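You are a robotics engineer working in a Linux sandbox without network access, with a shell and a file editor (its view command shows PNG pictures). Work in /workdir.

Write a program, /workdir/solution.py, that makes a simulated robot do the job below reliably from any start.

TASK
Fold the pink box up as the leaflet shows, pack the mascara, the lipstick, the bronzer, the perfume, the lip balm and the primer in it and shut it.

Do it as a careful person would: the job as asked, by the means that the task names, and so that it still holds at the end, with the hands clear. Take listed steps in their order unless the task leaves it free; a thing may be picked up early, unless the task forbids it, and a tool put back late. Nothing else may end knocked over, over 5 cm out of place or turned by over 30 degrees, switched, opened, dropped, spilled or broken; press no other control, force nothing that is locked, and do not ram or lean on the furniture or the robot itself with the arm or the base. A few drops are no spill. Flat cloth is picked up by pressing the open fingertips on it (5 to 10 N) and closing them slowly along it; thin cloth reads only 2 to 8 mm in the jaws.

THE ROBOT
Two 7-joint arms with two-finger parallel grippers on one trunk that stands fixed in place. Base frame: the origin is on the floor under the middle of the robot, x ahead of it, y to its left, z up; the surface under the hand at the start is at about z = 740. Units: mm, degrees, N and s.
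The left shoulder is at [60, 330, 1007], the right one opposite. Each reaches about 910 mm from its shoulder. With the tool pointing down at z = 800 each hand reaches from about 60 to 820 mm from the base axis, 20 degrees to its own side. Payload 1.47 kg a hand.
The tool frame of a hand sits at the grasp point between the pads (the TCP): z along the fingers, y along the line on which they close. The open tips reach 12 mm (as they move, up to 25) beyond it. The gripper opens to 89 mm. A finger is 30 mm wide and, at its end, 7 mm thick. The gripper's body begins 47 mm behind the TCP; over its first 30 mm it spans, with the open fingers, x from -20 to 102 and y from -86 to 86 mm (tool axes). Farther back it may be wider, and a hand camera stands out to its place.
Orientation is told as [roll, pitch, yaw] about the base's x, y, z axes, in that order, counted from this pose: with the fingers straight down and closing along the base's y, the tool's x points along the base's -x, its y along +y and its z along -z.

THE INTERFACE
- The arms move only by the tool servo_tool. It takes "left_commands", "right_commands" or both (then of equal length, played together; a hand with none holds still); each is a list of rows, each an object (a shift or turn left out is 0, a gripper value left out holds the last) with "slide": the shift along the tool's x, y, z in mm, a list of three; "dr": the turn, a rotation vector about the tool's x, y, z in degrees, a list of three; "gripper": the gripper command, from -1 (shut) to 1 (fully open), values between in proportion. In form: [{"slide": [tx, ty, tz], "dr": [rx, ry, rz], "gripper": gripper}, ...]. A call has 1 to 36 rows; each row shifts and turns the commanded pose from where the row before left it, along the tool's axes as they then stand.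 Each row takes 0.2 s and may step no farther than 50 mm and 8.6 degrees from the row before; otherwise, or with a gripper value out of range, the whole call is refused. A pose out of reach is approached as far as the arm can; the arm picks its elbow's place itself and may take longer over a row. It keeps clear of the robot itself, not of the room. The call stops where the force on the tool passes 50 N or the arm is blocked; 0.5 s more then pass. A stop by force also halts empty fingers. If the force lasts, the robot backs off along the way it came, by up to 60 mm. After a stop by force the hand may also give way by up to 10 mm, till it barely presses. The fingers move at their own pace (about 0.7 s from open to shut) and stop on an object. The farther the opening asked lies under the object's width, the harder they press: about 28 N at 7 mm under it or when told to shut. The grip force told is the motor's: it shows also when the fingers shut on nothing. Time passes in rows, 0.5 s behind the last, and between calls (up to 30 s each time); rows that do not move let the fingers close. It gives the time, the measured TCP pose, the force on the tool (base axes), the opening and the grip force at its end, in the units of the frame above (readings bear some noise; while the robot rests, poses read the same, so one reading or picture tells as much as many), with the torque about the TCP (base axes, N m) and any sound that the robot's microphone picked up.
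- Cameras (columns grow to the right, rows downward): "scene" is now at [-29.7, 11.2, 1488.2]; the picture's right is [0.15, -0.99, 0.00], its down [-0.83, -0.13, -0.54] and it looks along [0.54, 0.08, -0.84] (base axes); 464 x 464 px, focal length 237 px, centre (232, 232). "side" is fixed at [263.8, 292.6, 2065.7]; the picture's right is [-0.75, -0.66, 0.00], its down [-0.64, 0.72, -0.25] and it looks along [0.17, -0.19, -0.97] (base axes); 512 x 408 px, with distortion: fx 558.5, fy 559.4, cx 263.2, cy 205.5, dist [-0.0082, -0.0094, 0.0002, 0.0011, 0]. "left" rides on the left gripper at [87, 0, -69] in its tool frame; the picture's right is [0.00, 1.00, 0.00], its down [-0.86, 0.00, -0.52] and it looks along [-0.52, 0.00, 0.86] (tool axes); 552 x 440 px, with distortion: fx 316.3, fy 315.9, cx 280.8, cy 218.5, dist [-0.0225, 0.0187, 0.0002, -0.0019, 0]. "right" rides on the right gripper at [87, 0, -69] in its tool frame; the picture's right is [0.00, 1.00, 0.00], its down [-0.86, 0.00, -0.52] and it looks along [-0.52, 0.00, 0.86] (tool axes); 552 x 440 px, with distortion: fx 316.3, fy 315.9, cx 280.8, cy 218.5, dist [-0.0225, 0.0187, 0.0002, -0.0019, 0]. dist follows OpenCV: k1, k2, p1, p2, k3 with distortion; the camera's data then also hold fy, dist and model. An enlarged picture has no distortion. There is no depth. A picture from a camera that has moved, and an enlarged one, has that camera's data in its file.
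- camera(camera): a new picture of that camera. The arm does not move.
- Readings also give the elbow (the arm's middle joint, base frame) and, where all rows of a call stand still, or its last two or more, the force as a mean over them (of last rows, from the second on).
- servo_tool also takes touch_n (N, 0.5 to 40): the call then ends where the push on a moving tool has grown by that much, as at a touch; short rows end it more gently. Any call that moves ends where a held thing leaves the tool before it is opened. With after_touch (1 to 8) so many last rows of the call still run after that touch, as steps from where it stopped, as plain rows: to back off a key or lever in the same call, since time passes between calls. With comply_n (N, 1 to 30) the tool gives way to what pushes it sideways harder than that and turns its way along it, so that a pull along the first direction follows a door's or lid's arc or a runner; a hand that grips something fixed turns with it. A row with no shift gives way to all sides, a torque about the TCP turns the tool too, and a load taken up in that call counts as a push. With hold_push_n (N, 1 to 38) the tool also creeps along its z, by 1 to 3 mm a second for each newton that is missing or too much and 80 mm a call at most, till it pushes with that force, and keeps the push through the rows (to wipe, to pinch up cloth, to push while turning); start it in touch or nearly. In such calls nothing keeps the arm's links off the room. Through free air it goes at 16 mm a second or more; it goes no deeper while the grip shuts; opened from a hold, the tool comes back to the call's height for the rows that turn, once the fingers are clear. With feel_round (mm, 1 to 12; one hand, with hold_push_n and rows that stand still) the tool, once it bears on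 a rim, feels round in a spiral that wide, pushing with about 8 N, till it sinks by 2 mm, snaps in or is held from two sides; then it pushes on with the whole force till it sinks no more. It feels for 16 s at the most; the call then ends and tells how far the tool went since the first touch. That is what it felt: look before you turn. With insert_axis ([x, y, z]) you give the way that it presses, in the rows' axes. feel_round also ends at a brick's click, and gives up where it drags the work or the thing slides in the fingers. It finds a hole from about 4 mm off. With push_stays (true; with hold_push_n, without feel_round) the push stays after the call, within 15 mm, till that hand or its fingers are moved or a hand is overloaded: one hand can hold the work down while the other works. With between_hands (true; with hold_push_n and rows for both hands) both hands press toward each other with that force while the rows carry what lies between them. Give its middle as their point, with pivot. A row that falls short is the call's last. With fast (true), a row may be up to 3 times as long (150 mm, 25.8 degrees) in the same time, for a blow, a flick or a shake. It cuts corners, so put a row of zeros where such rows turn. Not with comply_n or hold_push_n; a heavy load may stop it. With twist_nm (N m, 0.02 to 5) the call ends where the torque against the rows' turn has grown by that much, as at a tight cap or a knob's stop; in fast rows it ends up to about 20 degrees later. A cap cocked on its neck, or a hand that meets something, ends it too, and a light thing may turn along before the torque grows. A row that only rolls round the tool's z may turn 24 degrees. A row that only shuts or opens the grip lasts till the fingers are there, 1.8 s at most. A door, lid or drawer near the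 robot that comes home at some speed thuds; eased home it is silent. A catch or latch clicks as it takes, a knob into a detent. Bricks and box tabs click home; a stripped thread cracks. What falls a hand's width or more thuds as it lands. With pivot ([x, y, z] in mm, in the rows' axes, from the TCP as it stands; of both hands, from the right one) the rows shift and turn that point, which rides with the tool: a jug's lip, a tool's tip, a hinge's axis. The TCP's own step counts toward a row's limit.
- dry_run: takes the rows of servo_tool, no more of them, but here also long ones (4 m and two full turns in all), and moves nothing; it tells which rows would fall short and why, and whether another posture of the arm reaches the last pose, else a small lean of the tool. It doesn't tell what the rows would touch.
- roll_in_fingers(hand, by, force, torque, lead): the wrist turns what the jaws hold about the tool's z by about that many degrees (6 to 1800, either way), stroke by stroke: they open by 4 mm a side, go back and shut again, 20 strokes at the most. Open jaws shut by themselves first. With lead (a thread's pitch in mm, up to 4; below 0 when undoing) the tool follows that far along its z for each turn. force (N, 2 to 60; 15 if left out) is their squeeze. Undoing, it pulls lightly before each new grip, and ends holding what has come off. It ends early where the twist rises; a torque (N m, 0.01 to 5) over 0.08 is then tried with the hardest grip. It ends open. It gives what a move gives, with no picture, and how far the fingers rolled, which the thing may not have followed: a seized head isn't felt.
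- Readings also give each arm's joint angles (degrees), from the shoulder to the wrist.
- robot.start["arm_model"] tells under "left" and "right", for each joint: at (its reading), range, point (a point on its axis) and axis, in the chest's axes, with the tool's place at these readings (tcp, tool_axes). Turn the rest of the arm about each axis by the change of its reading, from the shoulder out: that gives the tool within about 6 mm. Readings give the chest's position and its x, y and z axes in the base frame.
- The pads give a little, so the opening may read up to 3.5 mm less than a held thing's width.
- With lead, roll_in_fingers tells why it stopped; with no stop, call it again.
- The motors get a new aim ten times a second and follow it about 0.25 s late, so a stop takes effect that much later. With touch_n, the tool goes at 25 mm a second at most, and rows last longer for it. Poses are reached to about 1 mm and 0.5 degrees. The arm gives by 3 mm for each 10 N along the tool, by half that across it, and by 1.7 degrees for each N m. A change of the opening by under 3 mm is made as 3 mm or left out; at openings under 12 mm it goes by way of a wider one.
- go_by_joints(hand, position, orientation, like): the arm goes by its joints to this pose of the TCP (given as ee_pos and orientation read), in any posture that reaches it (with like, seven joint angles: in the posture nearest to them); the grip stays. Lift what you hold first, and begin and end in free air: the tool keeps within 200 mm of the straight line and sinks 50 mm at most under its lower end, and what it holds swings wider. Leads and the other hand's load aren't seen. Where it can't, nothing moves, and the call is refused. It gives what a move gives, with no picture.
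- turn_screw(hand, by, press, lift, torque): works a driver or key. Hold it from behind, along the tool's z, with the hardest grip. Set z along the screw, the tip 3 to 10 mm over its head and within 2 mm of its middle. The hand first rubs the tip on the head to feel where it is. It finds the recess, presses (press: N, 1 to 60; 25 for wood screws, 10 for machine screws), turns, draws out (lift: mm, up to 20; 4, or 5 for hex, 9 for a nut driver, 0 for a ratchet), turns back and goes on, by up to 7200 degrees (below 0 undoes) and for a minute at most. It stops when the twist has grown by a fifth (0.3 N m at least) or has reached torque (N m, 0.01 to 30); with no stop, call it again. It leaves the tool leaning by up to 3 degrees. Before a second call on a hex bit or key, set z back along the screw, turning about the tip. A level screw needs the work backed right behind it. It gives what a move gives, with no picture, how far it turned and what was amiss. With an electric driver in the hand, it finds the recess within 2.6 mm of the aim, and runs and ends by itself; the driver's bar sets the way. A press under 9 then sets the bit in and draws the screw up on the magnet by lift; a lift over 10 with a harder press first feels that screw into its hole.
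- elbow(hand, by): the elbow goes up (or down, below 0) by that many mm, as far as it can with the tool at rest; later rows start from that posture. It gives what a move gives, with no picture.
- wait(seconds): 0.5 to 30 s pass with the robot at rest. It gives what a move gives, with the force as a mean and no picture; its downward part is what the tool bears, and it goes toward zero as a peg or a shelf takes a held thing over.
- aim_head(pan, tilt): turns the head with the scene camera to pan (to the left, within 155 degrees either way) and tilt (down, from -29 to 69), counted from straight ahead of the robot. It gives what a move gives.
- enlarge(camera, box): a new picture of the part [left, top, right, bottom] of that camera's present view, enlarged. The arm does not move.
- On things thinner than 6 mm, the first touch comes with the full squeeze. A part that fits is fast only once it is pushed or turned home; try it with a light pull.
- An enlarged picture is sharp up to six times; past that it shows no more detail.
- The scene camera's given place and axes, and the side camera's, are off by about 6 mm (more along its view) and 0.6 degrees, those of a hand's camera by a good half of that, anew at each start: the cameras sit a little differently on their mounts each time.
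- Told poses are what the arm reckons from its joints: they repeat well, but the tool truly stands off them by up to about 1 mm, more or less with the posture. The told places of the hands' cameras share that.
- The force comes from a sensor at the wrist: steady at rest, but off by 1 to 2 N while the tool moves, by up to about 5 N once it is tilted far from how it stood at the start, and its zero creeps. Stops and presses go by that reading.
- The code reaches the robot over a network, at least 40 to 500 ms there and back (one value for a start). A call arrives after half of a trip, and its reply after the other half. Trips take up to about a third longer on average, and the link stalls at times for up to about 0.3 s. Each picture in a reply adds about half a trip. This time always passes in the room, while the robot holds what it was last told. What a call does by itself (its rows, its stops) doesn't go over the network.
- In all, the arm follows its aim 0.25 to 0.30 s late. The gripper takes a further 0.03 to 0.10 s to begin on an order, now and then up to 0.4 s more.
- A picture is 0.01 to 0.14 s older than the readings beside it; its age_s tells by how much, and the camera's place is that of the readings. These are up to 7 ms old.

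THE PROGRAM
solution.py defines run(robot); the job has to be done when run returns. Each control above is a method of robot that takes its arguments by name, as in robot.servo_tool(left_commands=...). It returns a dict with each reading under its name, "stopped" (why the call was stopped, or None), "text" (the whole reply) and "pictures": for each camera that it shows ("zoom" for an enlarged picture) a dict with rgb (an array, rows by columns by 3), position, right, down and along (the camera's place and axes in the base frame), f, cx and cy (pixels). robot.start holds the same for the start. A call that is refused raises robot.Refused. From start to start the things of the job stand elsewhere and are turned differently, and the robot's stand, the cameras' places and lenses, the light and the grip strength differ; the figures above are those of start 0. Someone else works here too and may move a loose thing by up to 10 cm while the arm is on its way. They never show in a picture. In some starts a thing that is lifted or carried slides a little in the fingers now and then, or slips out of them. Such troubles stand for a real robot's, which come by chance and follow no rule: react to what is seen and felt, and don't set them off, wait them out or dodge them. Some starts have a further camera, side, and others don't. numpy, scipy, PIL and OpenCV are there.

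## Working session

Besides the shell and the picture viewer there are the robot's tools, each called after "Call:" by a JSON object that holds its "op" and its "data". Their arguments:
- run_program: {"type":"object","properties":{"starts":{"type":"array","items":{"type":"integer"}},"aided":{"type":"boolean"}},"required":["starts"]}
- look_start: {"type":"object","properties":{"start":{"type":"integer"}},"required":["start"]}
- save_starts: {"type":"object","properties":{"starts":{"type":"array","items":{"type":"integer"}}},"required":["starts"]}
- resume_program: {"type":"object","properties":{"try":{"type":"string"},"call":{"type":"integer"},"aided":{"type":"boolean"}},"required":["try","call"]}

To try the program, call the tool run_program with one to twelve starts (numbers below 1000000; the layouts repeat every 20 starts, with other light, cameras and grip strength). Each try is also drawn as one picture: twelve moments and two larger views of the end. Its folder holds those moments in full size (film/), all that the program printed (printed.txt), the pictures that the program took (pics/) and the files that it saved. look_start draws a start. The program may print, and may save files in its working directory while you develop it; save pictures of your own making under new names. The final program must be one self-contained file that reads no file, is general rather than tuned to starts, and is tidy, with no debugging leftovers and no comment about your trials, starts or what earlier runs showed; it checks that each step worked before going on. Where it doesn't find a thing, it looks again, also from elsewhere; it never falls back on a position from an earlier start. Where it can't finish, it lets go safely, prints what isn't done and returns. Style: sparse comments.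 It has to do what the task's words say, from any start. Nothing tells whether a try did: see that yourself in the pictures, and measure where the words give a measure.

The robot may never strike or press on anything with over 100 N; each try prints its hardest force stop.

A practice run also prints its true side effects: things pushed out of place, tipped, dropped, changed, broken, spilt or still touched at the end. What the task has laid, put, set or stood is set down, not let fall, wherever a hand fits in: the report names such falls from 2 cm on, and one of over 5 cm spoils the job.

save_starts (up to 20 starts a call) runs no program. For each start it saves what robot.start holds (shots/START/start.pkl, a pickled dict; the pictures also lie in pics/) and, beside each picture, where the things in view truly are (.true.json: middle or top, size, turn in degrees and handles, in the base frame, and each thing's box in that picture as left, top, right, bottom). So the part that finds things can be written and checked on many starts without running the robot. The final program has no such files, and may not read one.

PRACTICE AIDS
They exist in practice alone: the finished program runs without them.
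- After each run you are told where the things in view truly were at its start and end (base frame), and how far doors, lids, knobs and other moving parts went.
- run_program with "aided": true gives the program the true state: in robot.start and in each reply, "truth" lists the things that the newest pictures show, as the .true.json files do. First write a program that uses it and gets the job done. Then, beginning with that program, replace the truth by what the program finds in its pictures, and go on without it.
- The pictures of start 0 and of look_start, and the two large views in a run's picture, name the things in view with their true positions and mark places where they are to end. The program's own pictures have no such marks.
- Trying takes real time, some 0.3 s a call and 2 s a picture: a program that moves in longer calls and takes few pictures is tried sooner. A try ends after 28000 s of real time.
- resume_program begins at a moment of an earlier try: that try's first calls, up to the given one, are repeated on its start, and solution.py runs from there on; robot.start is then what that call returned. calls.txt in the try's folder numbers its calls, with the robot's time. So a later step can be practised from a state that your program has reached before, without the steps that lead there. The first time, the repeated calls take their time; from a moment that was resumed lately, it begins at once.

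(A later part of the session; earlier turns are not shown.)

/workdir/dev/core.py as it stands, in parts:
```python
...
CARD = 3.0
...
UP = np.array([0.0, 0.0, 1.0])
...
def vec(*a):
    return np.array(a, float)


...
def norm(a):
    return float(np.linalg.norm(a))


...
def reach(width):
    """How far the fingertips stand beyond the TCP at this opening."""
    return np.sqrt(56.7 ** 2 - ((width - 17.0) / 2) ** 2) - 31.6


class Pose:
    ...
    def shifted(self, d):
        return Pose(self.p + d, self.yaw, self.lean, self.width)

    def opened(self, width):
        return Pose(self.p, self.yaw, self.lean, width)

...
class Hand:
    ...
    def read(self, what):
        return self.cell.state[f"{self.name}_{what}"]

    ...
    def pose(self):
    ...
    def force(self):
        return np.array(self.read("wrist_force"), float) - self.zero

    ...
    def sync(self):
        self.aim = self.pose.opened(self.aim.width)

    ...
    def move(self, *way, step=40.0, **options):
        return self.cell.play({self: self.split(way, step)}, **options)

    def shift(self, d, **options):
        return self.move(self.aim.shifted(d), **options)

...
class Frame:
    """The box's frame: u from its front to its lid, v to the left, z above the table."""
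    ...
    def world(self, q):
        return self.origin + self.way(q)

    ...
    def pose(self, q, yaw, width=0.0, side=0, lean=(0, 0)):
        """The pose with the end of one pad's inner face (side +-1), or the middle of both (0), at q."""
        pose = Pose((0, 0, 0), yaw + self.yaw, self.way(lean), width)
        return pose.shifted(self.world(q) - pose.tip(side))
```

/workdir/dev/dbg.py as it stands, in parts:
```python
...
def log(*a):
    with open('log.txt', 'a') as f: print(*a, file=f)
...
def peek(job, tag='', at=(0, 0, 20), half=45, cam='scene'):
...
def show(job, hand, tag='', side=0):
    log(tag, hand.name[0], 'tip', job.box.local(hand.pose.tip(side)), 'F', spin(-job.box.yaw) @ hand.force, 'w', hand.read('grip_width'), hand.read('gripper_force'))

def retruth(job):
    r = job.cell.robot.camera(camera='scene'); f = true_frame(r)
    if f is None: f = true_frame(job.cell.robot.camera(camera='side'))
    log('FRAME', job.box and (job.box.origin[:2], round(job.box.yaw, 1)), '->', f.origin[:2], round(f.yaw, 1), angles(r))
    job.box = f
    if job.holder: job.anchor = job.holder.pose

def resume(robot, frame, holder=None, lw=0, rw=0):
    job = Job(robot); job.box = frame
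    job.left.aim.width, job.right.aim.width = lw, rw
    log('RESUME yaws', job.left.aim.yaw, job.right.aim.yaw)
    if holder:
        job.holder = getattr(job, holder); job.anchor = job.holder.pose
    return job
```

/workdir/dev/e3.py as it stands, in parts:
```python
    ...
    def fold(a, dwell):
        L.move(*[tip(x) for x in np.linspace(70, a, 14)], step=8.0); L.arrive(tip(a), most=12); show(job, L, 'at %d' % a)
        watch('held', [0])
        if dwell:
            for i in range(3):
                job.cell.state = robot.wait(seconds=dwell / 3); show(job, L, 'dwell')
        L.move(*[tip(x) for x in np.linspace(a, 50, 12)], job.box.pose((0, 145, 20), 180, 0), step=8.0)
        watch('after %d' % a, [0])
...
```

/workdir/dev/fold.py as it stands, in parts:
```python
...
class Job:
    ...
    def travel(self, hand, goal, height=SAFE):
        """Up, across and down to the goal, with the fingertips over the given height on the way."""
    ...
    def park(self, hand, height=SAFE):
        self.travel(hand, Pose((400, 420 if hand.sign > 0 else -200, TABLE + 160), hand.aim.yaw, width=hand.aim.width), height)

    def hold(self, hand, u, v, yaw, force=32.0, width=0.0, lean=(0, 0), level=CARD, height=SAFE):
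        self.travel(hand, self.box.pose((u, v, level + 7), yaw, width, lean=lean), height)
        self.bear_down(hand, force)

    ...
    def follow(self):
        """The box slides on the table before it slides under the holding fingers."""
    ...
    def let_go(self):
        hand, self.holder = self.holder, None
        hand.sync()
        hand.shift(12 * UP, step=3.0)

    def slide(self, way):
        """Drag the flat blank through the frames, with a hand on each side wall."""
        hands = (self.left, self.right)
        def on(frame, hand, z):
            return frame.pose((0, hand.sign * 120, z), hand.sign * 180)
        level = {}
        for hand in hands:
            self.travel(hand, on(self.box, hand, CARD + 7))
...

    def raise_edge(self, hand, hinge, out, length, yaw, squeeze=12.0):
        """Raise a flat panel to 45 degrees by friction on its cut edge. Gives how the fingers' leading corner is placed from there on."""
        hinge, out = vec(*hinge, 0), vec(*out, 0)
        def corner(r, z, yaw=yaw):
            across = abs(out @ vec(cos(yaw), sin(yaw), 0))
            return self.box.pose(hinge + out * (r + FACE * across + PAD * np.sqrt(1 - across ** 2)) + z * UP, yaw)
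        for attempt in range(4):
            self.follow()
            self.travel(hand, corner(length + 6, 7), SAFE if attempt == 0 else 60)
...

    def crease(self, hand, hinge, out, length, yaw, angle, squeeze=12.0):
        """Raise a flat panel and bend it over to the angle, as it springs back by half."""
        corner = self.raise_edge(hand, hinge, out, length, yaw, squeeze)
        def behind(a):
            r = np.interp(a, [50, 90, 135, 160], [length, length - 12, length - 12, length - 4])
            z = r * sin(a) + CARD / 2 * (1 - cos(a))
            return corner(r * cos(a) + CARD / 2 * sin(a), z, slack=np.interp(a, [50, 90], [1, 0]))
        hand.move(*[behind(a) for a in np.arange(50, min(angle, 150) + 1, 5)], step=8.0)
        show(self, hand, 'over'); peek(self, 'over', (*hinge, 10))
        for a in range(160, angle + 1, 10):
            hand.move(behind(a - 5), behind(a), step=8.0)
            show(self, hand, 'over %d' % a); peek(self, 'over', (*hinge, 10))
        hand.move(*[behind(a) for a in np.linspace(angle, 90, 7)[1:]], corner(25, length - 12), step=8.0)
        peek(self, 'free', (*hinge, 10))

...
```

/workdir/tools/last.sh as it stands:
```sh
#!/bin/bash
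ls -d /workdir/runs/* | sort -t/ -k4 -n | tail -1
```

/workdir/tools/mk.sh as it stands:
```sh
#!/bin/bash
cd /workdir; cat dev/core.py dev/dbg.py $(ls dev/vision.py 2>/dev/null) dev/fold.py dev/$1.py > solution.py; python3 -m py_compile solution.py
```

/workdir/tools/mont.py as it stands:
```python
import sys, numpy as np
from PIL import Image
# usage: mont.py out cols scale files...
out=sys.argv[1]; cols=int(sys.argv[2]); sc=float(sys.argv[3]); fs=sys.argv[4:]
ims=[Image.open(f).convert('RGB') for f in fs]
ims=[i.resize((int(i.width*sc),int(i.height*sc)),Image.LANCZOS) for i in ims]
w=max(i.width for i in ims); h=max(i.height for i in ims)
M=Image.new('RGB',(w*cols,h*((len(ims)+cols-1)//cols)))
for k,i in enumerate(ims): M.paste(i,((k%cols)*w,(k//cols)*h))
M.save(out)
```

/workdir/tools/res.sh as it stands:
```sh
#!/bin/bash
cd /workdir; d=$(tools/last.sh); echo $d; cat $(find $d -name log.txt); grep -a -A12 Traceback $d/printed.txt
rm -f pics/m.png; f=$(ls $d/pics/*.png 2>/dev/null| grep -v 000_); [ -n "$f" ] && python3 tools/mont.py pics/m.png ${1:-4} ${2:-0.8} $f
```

```bash
cd /workdir && tools/res.sh 3 0.9
```

```text
/workdir/runs/043_start0
RESUME yaws 181.39982546685331 -178.49685832998907
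FRAME (array([439., 216.]), 6.0) -> [439. 216.] 5.8 fwall=90 innerwall=108 Lfear=90 Lside=91 Rbear=89 Rfear=90 Rside=89 walltop=71
SEE free t=250 fwall=90 innerwall=108 Lfear=90 Lside=90 Rbear=89 Rfear=90 Rside=88 walltop=71 [([446.0, 220.0, 741.0], -88.0, 0)]
SEE above t=253 fwall=90 innerwall=108 Lfear=90 Lside=89 Rbear=89 Rfear=90 Rside=88 walltop=71 [([447.0, 220.0, 741.0], -88.0, 0)]
top l tip [-68.4  54.5  47.5] F [-1.8  0.4  5.5] w 0.0 22.4
SEE top t=256 fwall=90 innerwall=108 Lfear=90 Lside=88 Rbear=89 Rfear=90 Rside=89 walltop=71 [([448.0, 220.0, 741.0], -89.0, 0)]
top l tip [-67.7  54.7  47.1] F [-2.1  1.3  9.9] w 0.0 21.9
SEE top t=259 fwall=91 innerwall=106 Lfear=90 Lside=88 Rbear=89 Rfear=90 Rside=89 walltop=73 [([448.0, 220.0, 741.0], -89.0, 0)]
   # heard: click, click
top l tip [-67.3  54.8  46.3] F [-5.7  2.9 19.2] w 0.0 21.4
SEE top t=261 fwall=91 innerwall=100 Lfear=90 Lside=89 Rbear=89 Rfear=90 Rside=89 walltop=79 [([448.0, 219.0, 741.0], -89.0, 0)]
top l tip [-66.6  54.4  45.5] F [-9.9  5.  30.5] w 0.0 21.6
SEE top t=263 fwall=91 innerwall=94 Lfear=90 Lside=89 Rbear=89 Rfear=90 Rside=89 walltop=85 [([448.0, 219.0, 741.0], -89.0, 0)]
SEE free t=265 fwall=89 innerwall=94 Lfear=90 Lside=89 Rbear=89 Rfear=90 Rside=89 walltop=86 [([448.0, 219.0, 742.0], -89.0, 0)]
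SEE zoom t=265 fwall=89 innerwall=94 Lfear=90 Lside=89 Rbear=89 Rfear=90 Rside=89 walltop=86 [([448.0, 219.0, 742.0], -89.0, 0)]
```

View /workdir/pics/m.png

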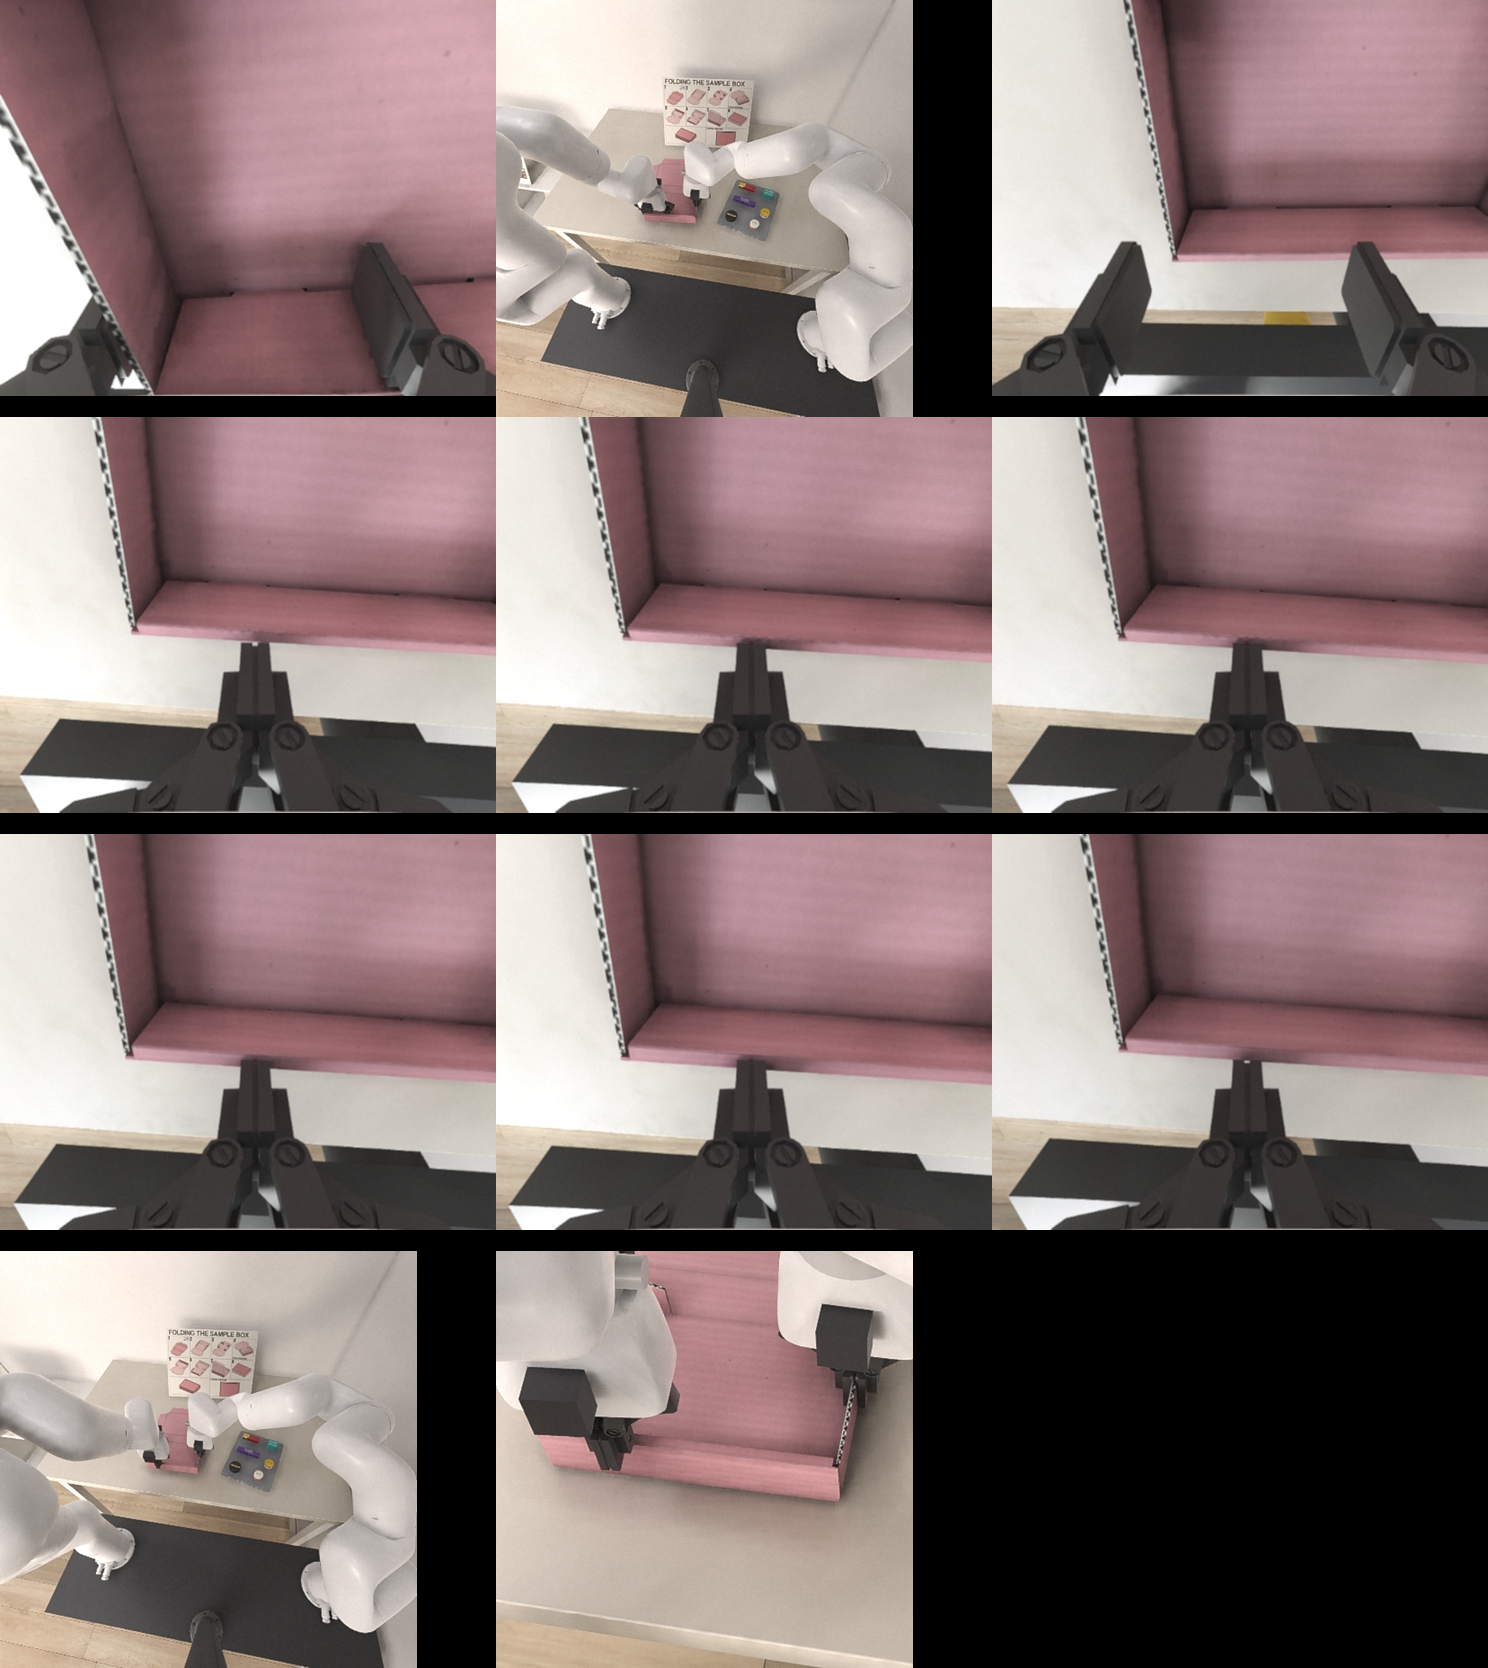

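```bash
cd /workdir && grep -h "^over\|^ear" $(find runs/033_start0 runs/036_start0 -name log.txt) | head; tail -3 runs/043_start0/calls.txt
python3 - <<'EOF'
import re
s=open('dev/fold.py').read()
s=s.replace('''        hand, self.holder = self.holder, None
        hand.sync()
        hand.shift(12 * UP, step=3.0)
''','''        hand, self.holder = self.holder, None
        pinching = hand.read("grip_width") > 2
        hand.sync()
        hand.shift(6 * UP, step=3.0) if not pinching else hand.move(*[hand.aim.shifted(3 * UP).opened(26)] * 4)
        hand.shift(12 * UP, step=6.0)

    def lean(self, hand, u, v):
        """The lean toward the robot that brings the place within the hand's reach."""
        far = norm(self.box.world((u, v))[:2] - vec(60, 330 * hand.sign))
        return vec(-max(0.0, far - 678) / 3.6, 0)
''')
s=s.replace('def raise_edge(self, hand, hinge, out, length, yaw, squeeze=12.0):','def raise_edge(self, hand, hinge, out, length, yaw, squeeze=12.0, lean=(0, 0)):')
s=s.replace("+ z * UP, yaw)\n        for attempt","+ z * UP, yaw, lean=lean)\n        for attempt")
s=s.replace('def crease(self, hand, hinge, out, length, yaw, angle, squeeze=12.0):','def crease(self, hand, hinge, out, length, yaw, angle, squeeze=12.0, lean=(0, 0)):')
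s=s.replace('corner = self.raise_edge(hand, hinge, out, length, yaw, squeeze)\n','corner = self.raise_edge(hand, hinge, out, length, yaw, squeeze, lean)\n')
open('dev/fold.py','w').write(s)
EOF
cat > dev/e9.py <<'EOF'

def run(robot):
    job = resume(robot, Frame(448, 219, 1), 'right', 0, 0)
    L, R = job.left, job.right
    job.let_go()
    job.travel(L, job.box.pose((190, 190, 120), 270))
    retruth(job)
    log('lean', job.lean(R, 190, -70))
    job.hold(R, 190, -70, -270, lean=job.lean(R, 190, -70))
    job.crease(L, (190, 97), (0, 1), 33, 270, 180)
    job.let_go(); job.park(R)
    retruth(job)
    job.hold(L, 190, 66, 270)
    job.crease(R, (190, -97), (0, -1), 33, -270, 180, lean=job.lean(R, 190, -80))
    retruth(job)
EOF
tools/mk.sh e9
```

```text
over l tip [ 1.3 93.8 22.8] F [-0.8 11.7  4.6] w 0.0 22.4
over r tip [  1.5 -92.1  22.1] F [ -3.4 -11.4   6.7] w 0.0 22.2
ear r tip [-56.  -71.1  14.4] F [-0.8  0.2  0.5] w 0.0 22.8
ear r tip [ 57.8 -71.4  13.6] F [0.2 0.6 0.4] w 0.0 22.4
ear l tip [57.2 72.2 12.2] F [ 0.4 -0.9  0.4] w 0.0 22.8
ear l tip [-57.2  71.9  12.7] F [-0.9 -0.4 -0.5] w 0.0 22.8
ear r tip [-33.2 -86.3  12.7] F [-1.7  2.4  0.9] w 0.0 23.1
ear r tip [ 32.6 -86.2  12.8] F [1.6 2.  1.4] w 0.0 22.4
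ear l tip [33.3 86.8 12.3] F [ 0.7 -1.4  1.3] w 0.0 22.2
ear l tip [-32.5  86.3  11.2] F [-1.7 -2.4  0.4] w 0.0 23.1
178 264.6 s camera
179 264.7 s camera
180 264.8 s enlarge
```

Call:
{"op": "resume_program", "data": {"try": "043_start0", "call": 180, "aided": true}}

```text
start 0: the program ran to its end; ended at 352 s after 61 calls; force stops 1, the hardest at 67 N; side effects: sample box lid is still touched; picture: runs/044_start0/film.png
truly, at the start (base frame, mm): pink box middle [430.0, 180.0, 741.0], turned -91.0 degrees; mascara middle [505.0, -78.0, 757.0], turned -105.0 degrees; pink box inside top [431.0, 180.0, 743.0], turned -91.0 degrees; lipstick middle [582.0, -86.0, 758.0], turned -105.0 degrees; bronzer middle [425.0, -30.0, 757.0], turned -105.0 degrees; perfume middle [558.0, -177.0, 761.0], turned -105.0 degrees; lip balm middle [460.0, -163.0, 758.0], turned -105.0 degrees; primer middle [398.0, -122.0, 760.0], turned -105.0 degrees; pink box right side middle [428.0, 57.0, 741.0], turned to 0.0 degrees (shut 90.0, open 0.0); pink box back wall middle [523.0, 179.0, 741.0], turned to -0.0 degrees (shut 90.0, open 0.0); pink box right back ear middle [521.0, 56.0, 741.0], turned to 0.0 degrees (shut 90.0, open 0.0); pink box front wall middle [336.0, 181.0, 741.0], turned to -0.0 degrees (shut 90.0, open 0.0); pink box right front ear middle [333.0, 58.0, 741.0], turned to 0.0 degrees (shut 90.0, open 0.0); pink box wall top middle [311.0, 181.0, 741.0], turned to -0.0 degrees (shut 90.0, open 0.0); small work board middle [486.0, -104.0, 744.0], turned -105.0 degrees; pink box inner wall middle [287.0, 181.0, 741.0], turned to -0.0 degrees (shut 90.0, open 0.0)
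truly, at the end (base frame, mm): pink box middle [455.0, 221.0, 742.0], turned -89.0 degrees; mascara middle [505.0, -78.0, 757.0], turned -105.0 degrees; pink box inside top [457.0, 221.0, 743.0], turned -89.0 degrees; lipstick middle [582.0, -86.0, 758.0], turned -105.0 degrees; bronzer middle [425.0, -30.0, 757.0], turned -105.0 degrees; perfume middle [558.0, -177.0, 761.0], turned -105.0 degrees; lip balm middle [460.0, -163.0, 758.0], turned -105.0 degrees; primer middle [398.0, -122.0, 760.0], turned -105.0 degrees; pink box left lid wing middle [638.0, 320.0, 758.0], turned to 89.7 degrees (shut 90.0, open 0.0); pink box right lid wing middle [640.0, 126.0, 758.0], turned to 90.4 degrees (shut 90.0, open 0.0); pink box lid middle [636.0, 223.0, 741.0], turned to 0.0 degrees (shut 90.0, open 0.0); pink box lid flap middle [720.0, 224.0, 741.0], turned to 0.1 degrees (shut 90.0, open 0.0); pink box back wall middle [548.0, 222.0, 741.0], turned to -0.1 degrees (shut 90.0, open 0.0); pink box left back ear middle [523.0, 299.0, 763.0], turned to 88.8 degrees (shut 90.0, open 0.0); pink box right back ear middle [524.0, 144.0, 763.0], turned to 89.2 degrees (shut 90.0, open 0.0); pink box right side middle [456.0, 119.0, 763.0], turned to 88.9 degrees (shut 90.0, open 0.0)
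truly, parts that move: pink box right side turns from 90 (shut) to 0 (open) degrees: 0 at the start, 0 to 89.3 on the way, 88.9 at the end; pink box back wall turns from 90 (shut) to 0 (open) degrees: -0 at the start, -0.1 to -0 on the way, -0.1 at the end; pink box right back ear turns from 90 (shut) to 0 (open) degrees: 0 at the start, 0 to 89.3 on the way, 89.2 at the end; pink box front wall turns from 90 (shut) to 0 (open) degrees: -0 at the start, -0 to 90.8 on the way, 89.3 at the end; pink box right front ear turns from 90 (shut) to 0 (open) degrees: 0 at the start, 0 to 90.2 on the way, 89.5 at the end; pink box wall top turns from 90 (shut) to 0 (open) degrees: -0 at the start, -0 to 85.5 on the way, 85.5 at the end; pink box inner wall turns from 90 (shut) to 0 (open) degrees: -0 at the start, -0 to 107.9 on the way, 93.6 at the end; pink box left front ear turns from 90 (shut) to 0 (open) degrees: 89.6 at the start, 89.5 to 90.5 on the way, 89.5 at the end
```

```bash
cd /workdir && tools/res.sh 4 0.8
```

```text
/workdir/runs/044_start0
RESUME yaws 185.89999999999998 -179.19424018392135
   # stopped in row 2 (right hand): the force on the tool passed its limit at 67 N (the readings are from after the stop); the commanded pose is now the measured one
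FRAME (array([448., 219.]), 1.0) -> [449. 218.] 0.7 bwall=0 fwall=89 innerwall=94 Llidwing=0 Rbear=89 Rfear=90 Rside=89 walltop=86
lean [-20.8   0. ]
hold r tip [189.1 -69.1   3.1] F [-4.1 -3.9 24.8] w 0.0 22.9
table l tip [191.  151.3   0. ] F [-2.5  0.3  4.4] w 0.0 22.3
edge l tip [191.2 148.5   0.3] F [-1.1 12.9  3.1] w 0.0 22.1
felt 3.03023065926385
lifted l tip [191.3 138.1  25.7] F [-2.8 12.8  6.2] w 0.0 21.6
over l tip [192.2 100.4  16. ] F [-1.   5.6  1.9] w 0.0 21.9
SEE over t=301 bwall=-0 Lbear=89 Llidwing=136 Lside=89 lid=0 lidflap=0 Rbear=89 Rlidwing=1 Rside=89 [([454.0, 222.0, 742.0], -90.0, 0)]
over 160 l tip [192.5  93.7  14.3] F [-0.3  3.8  2.6] w 0.0 22.2
SEE over t=302 bwall=-0 Lbear=89 Llidwing=150 Lside=89 lid=0 lidflap=0 Rbear=89 Rlidwing=1 Rside=89 [([454.0, 222.0, 742.0], -90.0, 0)]
over 170 l tip [192.4  91.3  10.1] F [-0.6  3.   3.4] w 0.0 22.5
SEE over t=303 bwall=-0 Lbear=89 Llidwing=162 Lside=89 lid=0 lidflap=0 Rbear=89 Rlidwing=1 Rside=89 [([454.0, 222.0, 742.0], -90.0, 0)]
over 180 l tip [192.2  90.4   6. ] F [-1.7  3.1  5.3] w 0.0 21.9
SEE over t=304 bwall=-0 Lbear=89 Llidwing=172 Lside=89 lid=0 lidflap=0 Rbear=89 Rlidwing=1 Rside=89 [([454.0, 222.0, 742.0], -90.0, 0)]
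SEE free t=307 bwall=-0 Lbear=89 Llidwing=90 Lside=89 lid=0 lidflap=0 Rbear=89 Rlidwing=1 Rside=89 [([454.0, 222.0, 742.0], -90.0, 0)]
FRAME (array([453.4, 221.9]), 0.5) -> [451. 220.] 0.4 bwall=-0 Lbear=89 Llidwing=90 Lside=89 lid=0 lidflap=0 Rbear=89
hold l tip [189.7  65.8   2.4] F [-6.7  1.5 30.1] w 0.0 22.1
table r tip [ 191.7 -151.8    1.5] F [-1.5 -1.3  3.7] w 0.0 23.0
edge r tip [ 192.4 -146.2    1.7] F [ -3.3 -13.5   4.2] w 0.0 22.1
felt 0.7392784187560437
lifted r tip [ 193.3 -133.8   27.4] F [ -1.2 -11.6   5.2] w 0.0 22.8
over r tip [193.4 -97.1  16.4] F [ 1.1 -5.5  1.3] w 0.0 23.3
SEE over t=346 bwall=-0 Lbear=89 Llidwing=90 lid=0 lidflap=0 Rbear=89 Rlidwing=138 Rside=89 [([455.0, 221.0, 742.0], -89.0, 0)]
over 160 r tip [193.2 -89.8  15. ] F [ 0.7 -3.6  2. ] w 0.0 22.6
SEE over t=348 bwall=-0 Lbear=89 Llidwing=90 lid=0 lidflap=0 Rbear=89 Rlidwing=152 Rside=89 [([455.0, 221.0, 742.0], -89.0, 0)]
over 170 r tip [193.2 -87.7  10.4] F [-0.2 -3.7  2.9] w 0.0 22.5
SEE over t=349 bwall=-0 Lbear=89 Llidwing=90 lid=0 lidflap=0 Rbear=89 Rlidwing=164 Rside=89 [([455.0, 221.0, 742.0], -89.0, 0)]
over 180 r tip [193.3 -86.3   6.8] F [ 0.6 -2.9  4.2] w 0.0 23.1
SEE over t=350 bwall=-0 Lbear=89 Llidwing=90 lid=0 lidflap=0 Rbear=89 Rlidwing=172 Rside=89 [([455.0, 221.0, 742.0], -89.0, 0)]
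SEE free t=352 bwall=-0 Lbear=89 Llidwing=90 lid=0 lidflap=0 Rbear=89 Rlidwing=90 Rside=89 [([455.0, 221.0, 742.0], -89.0, 0)]
FRAME (array([453.8, 220.2]), 0.5) -> [455. 221.] 0.7 bwall=-0 Lbear=89 Llidwing=90 lid=0 lidflap=0 Rbear=89 Rlidwing=90 Rside=89
```

```bash
cd /workdir && tail -1 runs/044_start0/calls.txt
python3 - <<'EOF'
s=open('dev/fold.py').read()
s=s.replace('''        pinching = hand.read("grip_width") > 2
        hand.sync()
        hand.shift(6 * UP, step=3.0) if not pinching else hand.move(*[hand.aim.shifted(3 * UP).opened(26)] * 4)
        hand.shift(12 * UP, step=6.0)
''','''        hand.sync()
        if hand.read("grip_width") > 2:
            for _ in range(4):
                if hand.force[2] < 4:
                    break
                hand.shift(hand.force[2] / 3.5 * UP, step=3.0)
            hand.move(*[hand.aim.opened(26)] * 4)
        hand.shift(12 * UP, step=4.0)
''')
open('dev/fold.py','w').write(s)
EOF
cat > dev/e9.py <<'EOF'

def run(robot):
    job = resume(robot, Frame(455, 221, 0.7), 'left', 0, 0)
    L, R = job.left, job.right
    job.let_go()
    job.travel(L, job.box.pose((270, 140, 120), 180))
    retruth(job)
    log('lean', job.lean(R, 190, -30), job.lean(L, 300, 30))
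    job.hold(R, 190, -30, -180, lean=(-20, -20))
    job.crease(L, (247, 30), (1, 0), 33, 180, 180, lean=job.lean(L, 300, 30) + (0, 10))
    retruth(job)
EOF
tools/mk.sh e9
```

```text
241 352.3 s camera
```

Call:
{"op": "resume_program", "data": {"try": "044_start0", "call": 241, "aided": true}}

```text
start 0: the program ran to its end; ended at 402 s after 30 calls; force stops 1, the hardest at 67 N; side effects: sample box lid is still touched; picture: runs/045_start0/film.png
truly, at the start (base frame, mm): pink box middle [430.0, 180.0, 741.0], turned -91.0 degrees; mascara middle [505.0, -78.0, 757.0], turned -105.0 degrees; pink box inside top [431.0, 180.0, 743.0], turned -91.0 degrees; lipstick middle [582.0, -86.0, 758.0], turned -105.0 degrees; bronzer middle [425.0, -30.0, 757.0], turned -105.0 degrees; perfume middle [558.0, -177.0, 761.0], turned -105.0 degrees; lip balm middle [460.0, -163.0, 758.0], turned -105.0 degrees; primer middle [398.0, -122.0, 760.0], turned -105.0 degrees; pink box right side middle [428.0, 57.0, 741.0], turned to 0.0 degrees (shut 90.0, open 0.0); pink box back wall middle [523.0, 179.0, 741.0], turned to -0.0 degrees (shut 90.0, open 0.0); pink box right back ear middle [521.0, 56.0, 741.0], turned to 0.0 degrees (shut 90.0, open 0.0); pink box front wall middle [336.0, 181.0, 741.0], turned to -0.0 degrees (shut 90.0, open 0.0); pink box right front ear middle [333.0, 58.0, 741.0], turned to 0.0 degrees (shut 90.0, open 0.0); pink box wall top middle [311.0, 181.0, 741.0], turned to -0.0 degrees (shut 90.0, open 0.0); small work board middle [486.0, -104.0, 744.0], turned -105.0 degrees; pink box inner wall middle [287.0, 181.0, 741.0], turned to -0.0 degrees (shut 90.0, open 0.0)
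truly, at the end (base frame, mm): pink box middle [454.0, 221.0, 742.0], turned -88.0 degrees; mascara middle [505.0, -78.0, 757.0], turned -105.0 degrees; pink box inside top [456.0, 221.0, 743.0], turned -88.0 degrees; lipstick middle [582.0, -86.0, 758.0], turned -105.0 degrees; bronzer middle [425.0, -30.0, 757.0], turned -105.0 degrees; perfume middle [558.0, -177.0, 761.0], turned -105.0 degrees; lip balm middle [460.0, -163.0, 758.0], turned -105.0 degrees; primer middle [398.0, -122.0, 760.0], turned -105.0 degrees; pink box lid middle [636.0, 228.0, 741.0], turned to 0.0 degrees (shut 90.0, open 0.0); pink box lid flap middle [702.0, 230.0, 759.0], turned to 89.9 degrees (shut 90.0, open 0.0); pink box right lid wing middle [642.0, 131.0, 758.0], turned to 90.4 degrees (shut 90.0, open 0.0); pink box back wall middle [548.0, 224.0, 741.0], turned to -0.1 degrees (shut 90.0, open 0.0); pink box right back ear middle [526.0, 146.0, 763.0], turned to 89.2 degrees (shut 90.0, open 0.0); pink box left lid wing middle [635.0, 325.0, 758.0], turned to 89.7 degrees (shut 90.0, open 0.0); pink box left back ear middle [520.0, 301.0, 763.0], turned to 88.8 degrees (shut 90.0, open 0.0); pink box right side middle [458.0, 119.0, 763.0], turned to 88.9 degrees (shut 90.0, open 0.0)
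truly, parts that move: pink box right side turns from 90 (shut) to 0 (open) degrees: 0 at the start, 0 to 88.9 on the way, 88.9 at the end; pink box back wall turns from 90 (shut) to 0 (open) degrees: -0 at the start, -0.1 to -0 on the way, -0.1 at the end; pink box right back ear turns from 90 (shut) to 0 (open) degrees: 0 at the start, 0 to 89.3 on the way, 89.2 at the end; pink box front wall turns from 90 (shut) to 0 (open) degrees: -0 at the start, -0 to 89.3 on the way, 89.3 at the end; pink box right front ear turns from 90 (shut) to 0 (open) degrees: 0 at the start, 0 to 89.5 on the way, 89.5 at the end; pink box wall top turns from 90 (shut) to 0 (open) degrees: -0 at the start, -0 to 85.5 on the way, 85.5 at the end; pink box inner wall turns from 90 (shut) to 0 (open) degrees: -0 at the start, -0 to 93.6 on the way, 93.6 at the end; pink box left front ear turns from 90 (shut) to 0 (open) degrees: 89.5 at the start, 89.5 to 89.5 on the way, 89.5 at the end
```

```bash
cd /workdir && tools/res.sh 4 0.8
```

```text
/workdir/runs/045_start0
RESUME yaws 270.59930185677973 -269.80000000000007
FRAME (array([455., 221.]), 0.7) -> [453. 221.] 0.7 bwall=-0 Lbear=89 Llidwing=90 lid=0 lidflap=0 Rbear=89 Rlidwing=90 Rside=89
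lean [-29.4   0. ] [-5.2  0. ]
hold r tip [190.2 -29.    7.8] F [-4.4 -4.8 26.1] w 0.0 22.7
table l tip [303.   30.    2.1] F [1.1 0.7 2.6] w 0.0 22.0
edge l tip [298.6  29.8   2.4] F [11.2 -0.8  0.3] w 0.0 21.6
felt 3.0974696945121423
lifted l tip [284.2  29.6  23.5] F [ 0.   0.1 -0.5] w 0.0 22.9
table l tip [302.1  29.7   1.9] F [-0.3  0.   2.6] w 0.0 22.2
edge l tip [298.   30.6   3.8] F [12.1 -1.1  0.4] w 0.0 21.5
felt 2.460017844376921
lifted l tip [287.   31.8  26.3] F [8.4 0.4 1.4] w 0.0 21.7
over l tip [248.3  30.2  18.8] F [ 6.1 -1.2  1.6] w 0.0 22.5
SEE over t=396 bwall=-0 Lbear=89 Llidwing=90 lid=0 lidflap=135 Rbear=89 Rlidwing=90 Rside=89 [([454.0, 221.0, 742.0], -88.0, 0)]
over 160 l tip [242.   30.5  16. ] F [ 4.1 -0.5  2.4] w 0.0 21.5
SEE over t=397 bwall=-0 Lbear=89 Llidwing=90 lid=0 lidflap=150 Rbear=89 Rlidwing=90 Rside=89 [([454.0, 221.0, 742.0], -88.0, 0)]
over 170 l tip [239.9  30.5  11.3] F [1.8 0.5 4. ] w 0.0 22.8
SEE over t=398 bwall=-0 Lbear=89 Llidwing=90 lid=0 lidflap=162 Rbear=89 Rlidwing=90 Rside=89 [([454.0, 221.0, 742.0], -88.0, 0)]
over 180 l tip [238.9  30.4   7.4] F [0.4 0.9 5.8] w 0.0 22.5
SEE over t=400 bwall=-0 Lbear=89 Llidwing=90 lid=0 lidflap=172 Rbear=89 Rlidwing=90 Rside=89 [([454.0, 221.0, 742.0], -88.0, 0)]
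SEE free t=402 bwall=-0 Lbear=89 Llidwing=90 lid=0 lidflap=90 Rbear=89 Rlidwing=90 Rside=89 [([454.0, 221.0, 742.0], -88.0, 0)]
FRAME (array([454.5, 223.8]), 0.9) -> [454. 221.] 2.2 bwall=-0 Lbear=89 Llidwing=90 lid=0 lidflap=90 Rbear=89 Rlidwing=90 Rside=89
```

View /workdir/pics/m.png

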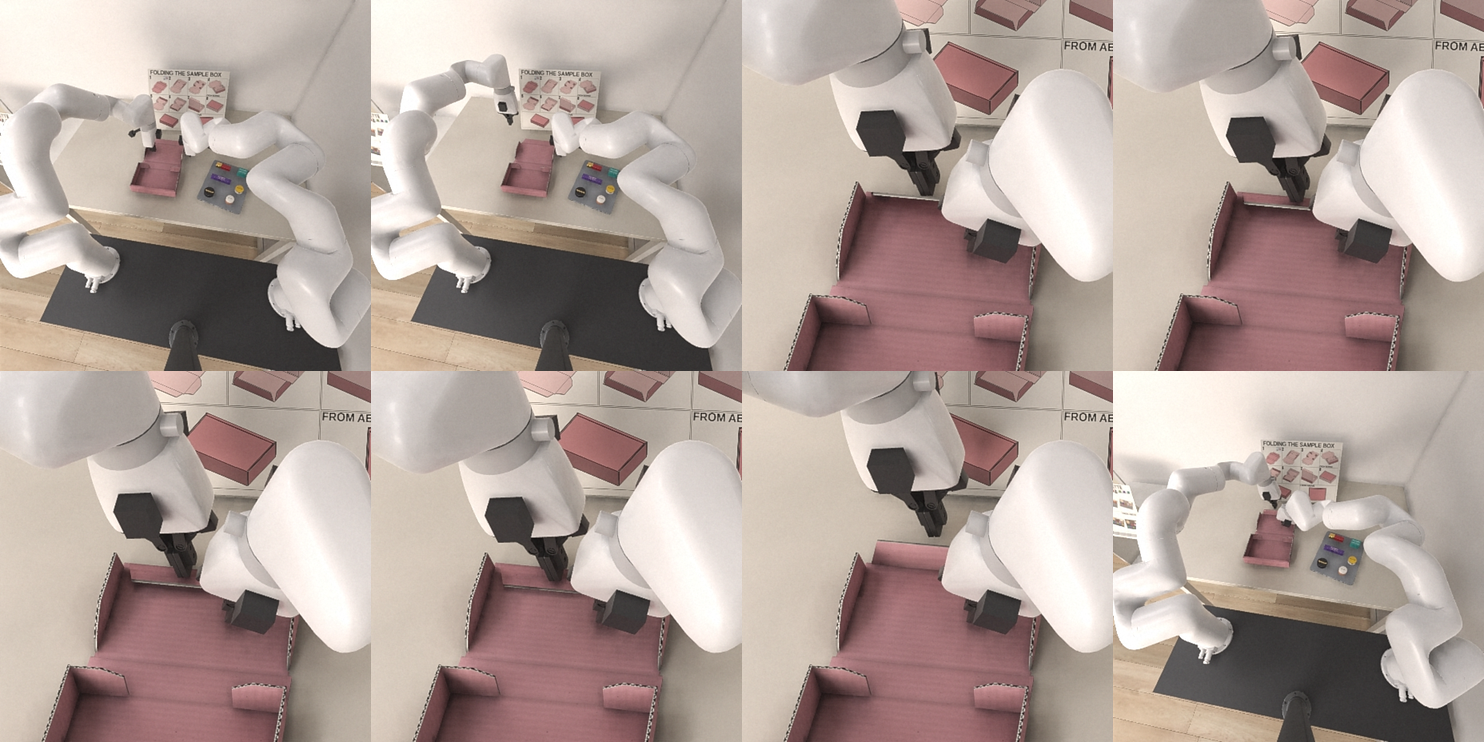

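```bash
cd /workdir && tail -1 runs/045_start0/calls.txt
cat > dev/e9.py <<'EOF'

def run(robot):
    job = resume(robot, Frame(454, 221, 2.2), 'right', 0, 0)
    L, R = job.left, job.right
    job.let_go()
    job.travel(L, job.box.pose((290, 40, 80), 180, lean=(-5, 0)), 70)
    job.hold(R, -25, -40, -270, lean=(-22, -10), level=CARD + 3)
    retruth(job)
    corner = job.raise_edge(L, (71.5, 10), (1, 0), 177.0, 180, 6.0, lean=(-3, 0))
    peek(job, 'lift', (100, 0, 60), 60)
    for u, z in ((105, 128), (85, 140), (65, 148), (45, 152), (25, 154), (5, 154), (-15, 152), (-35, 148), (-55, 140)):
        L.move(corner(u, z), step=8.0); job.follow(); show(job, L, 'arc'); peek(job, 'arc', (80, 0, 80), 60)
    L.move(corner(20, 160), corner(110, 150), corner(150, 150), step=15.0)
    peek(job, 'free', (80, 0, 80), 60)
EOF
tools/mk.sh e9
```

```text
271 402.1 s camera
```

Call:
{"op": "resume_program", "data": {"try": "045_start0", "call": 271, "aided": true}}

```text
start 0: the program crashed; ended at 413 s after 4 calls; force stops 0; side effects: none; picture: runs/046_start0/film.png
truly, at the start (base frame, mm): pink box middle [430.0, 180.0, 741.0], turned -91.0 degrees; mascara middle [505.0, -78.0, 757.0], turned -105.0 degrees; pink box inside top [431.0, 180.0, 743.0], turned -91.0 degrees; lipstick middle [582.0, -86.0, 758.0], turned -105.0 degrees; bronzer middle [425.0, -30.0, 757.0], turned -105.0 degrees; perfume middle [558.0, -177.0, 761.0], turned -105.0 degrees; lip balm middle [460.0, -163.0, 758.0], turned -105.0 degrees; primer middle [398.0, -122.0, 760.0], turned -105.0 degrees; pink box right side middle [428.0, 57.0, 741.0], turned to 0.0 degrees (shut 90.0, open 0.0); pink box back wall middle [523.0, 179.0, 741.0], turned to -0.0 degrees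 (shut 90.0, open 0.0); pink box right back ear middle [521.0, 56.0, 741.0], turned to 0.0 degrees (shut 90.0, open 0.0); pink box front wall middle [336.0, 181.0, 741.0], turned to -0.0 degrees (shut 90.0, open 0.0); pink box right front ear middle [333.0, 58.0, 741.0], turned to 0.0 degrees (shut 90.0, open 0.0); pink box wall top middle [311.0, 181.0, 741.0], turned to -0.0 degrees (shut 90.0, open 0.0); small work board middle [486.0, -104.0, 744.0], turned -105.0 degrees; pink box inner wall middle [287.0, 181.0, 741.0], turned to -0.0 degrees (shut 90.0, open 0.0)
truly, at the end (base frame, mm): pink box middle [451.0, 218.0, 742.0], turned -88.0 degrees; mascara middle [505.0, -78.0, 757.0], turned -105.0 degrees; pink box inside top [453.0, 218.0, 743.0], turned -88.0 degrees; lipstick middle [582.0, -86.0, 758.0], turned -105.0 degrees; bronzer middle [425.0, -30.0, 757.0], turned -105.0 degrees; perfume middle [558.0, -177.0, 761.0], turned -105.0 degrees; primer middle [398.0, -122.0, 760.0], turned -105.0 degrees; pink box right front ear middle [385.0, 141.0, 764.0], turned to 89.5 degrees (shut 90.0, open 0.0); pink box inner wall middle [386.0, 216.0, 764.0], turned to 93.6 degrees (shut 90.0, open 0.0); pink box wall top middle [382.0, 216.0, 785.0], turned to 85.4 degrees (shut 90.0, open 0.0); pink box front wall middle [379.0, 216.0, 763.0], turned to 89.3 degrees (shut 90.0, open 0.0); pink box right side middle [454.0, 116.0, 763.0], turned to 88.9 degrees (shut 90.0, open 0.0); pink box lid flap middle [698.0, 225.0, 759.0], turned to 89.9 degrees (shut 90.0, open 0.0); pink box right back ear middle [522.0, 142.0, 763.0], turned to 89.2 degrees (shut 90.0, open 0.0); pink box back wall middle [544.0, 220.0, 742.0], turned to -0.0 degrees (shut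 90.0, open 0.0); pink box left lid wing middle [632.0, 320.0, 758.0], turned to 89.7 degrees (shut 90.0, open 0.0)
truly, parts that move: pink box right side turns from 90 (shut) to 0 (open) degrees: 0 at the start, 0 to 88.9 on the way, 88.9 at the end; pink box back wall turns from 90 (shut) to 0 (open) degrees: -0 at the start, -0.1 to -0 on the way, -0 at the end; pink box right back ear turns from 90 (shut) to 0 (open) degrees: 0 at the start, 0 to 89.2 on the way, 89.2 at the end; pink box front wall turns from 90 (shut) to 0 (open) degrees: -0 at the start, -0 to 89.3 on the way, 89.3 at the end; pink box right front ear turns from 90 (shut) to 0 (open) degrees: 0 at the start, 0 to 89.5 on the way, 89.5 at the end; pink box wall top turns from 90 (shut) to 0 (open) degrees: -0 at the start, -0 to 85.4 on the way, 85.4 at the end; pink box inner wall turns from 90 (shut) to 0 (open) degrees: -0 at the start, -0 to 93.6 on the way, 93.6 at the end; pink box left lid wing turns from 90 (shut) to 0 (open) degrees: 89.7 at the start, 89.7 to 89.7 on the way, 89.7 at the end
Traceback (most recent call last):
  File "solution.py", line 470, in run
    job.hold(R, -25, -40, -270, lean=(-22, -10), level=CARD + 3)
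    ~~~~~~~~^^^^^^^^^^^^^^^^^^^^^^^^^^^^^^^^^^^^^^^^^^^^^^^^^^^^
  File "solution.py", line 293, in hold
    self.travel(hand, self.box.pose((u, v, level + 7), yaw, width, lean=lean), height)
    ~~~~~~~~~~~^^^^^^^^^^^^^^^^^^^^^^^^^^^^^^^^^^^^^^^^^^^^^^^^^^^^^^^^^^^^^^^^^^^^^^^
  File "solution.py", line 287, in travel
    raise Failed(f"the {hand.name} hand came down on something")
<run_path>.Failed: the right hand came down on something
```

```bash
cd /workdir && tools/res.sh 5 0.7
```

```text
/workdir/runs/046_start0
RESUME yaws 181.19213531175873 -178.82302789008926
Traceback (most recent call last):
  File "solution.py", line 470, in run
    job.hold(R, -25, -40, -270, lean=(-22, -10), level=CARD + 3)
    ~~~~~~~~^^^^^^^^^^^^^^^^^^^^^^^^^^^^^^^^^^^^^^^^^^^^^^^^^^^^
  File "solution.py", line 293, in hold
    self.travel(hand, self.box.pose((u, v, level + 7), yaw, width, lean=lean), height)
    ~~~~~~~~~~~^^^^^^^^^^^^^^^^^^^^^^^^^^^^^^^^^^^^^^^^^^^^^^^^^^^^^^^^^^^^^^^^^^^^^^^
  File "solution.py", line 287, in travel
    raise Failed(f"the {hand.name} hand came down on something")
```

View /workdir/pics/m.png

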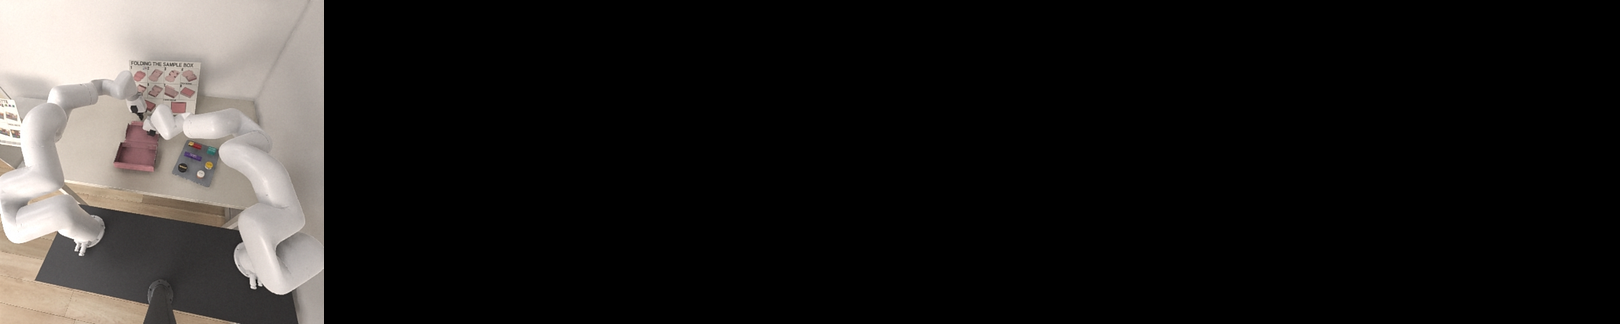

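```bash
cd /workdir && sed -i 's/job.hold(R, -25, -40, -270, lean=(-22, -10), level=CARD + 3)/job.hold(R, -18, -30, 0, lean=(-25, -8), level=CARD + 7)/; s/((105, 128), (85, 140), (65, 148), (45, 152), (25, 154), (5, 154), (-15, 152), (-35, 148), (-55, 140))/((105, 128), (85, 140), (65, 148), (45, 150), (25, 150), (5, 150), (-15, 146), (-35, 138))/' dev/e9.py && tools/mk.sh e9
```

```text
(no output)
```

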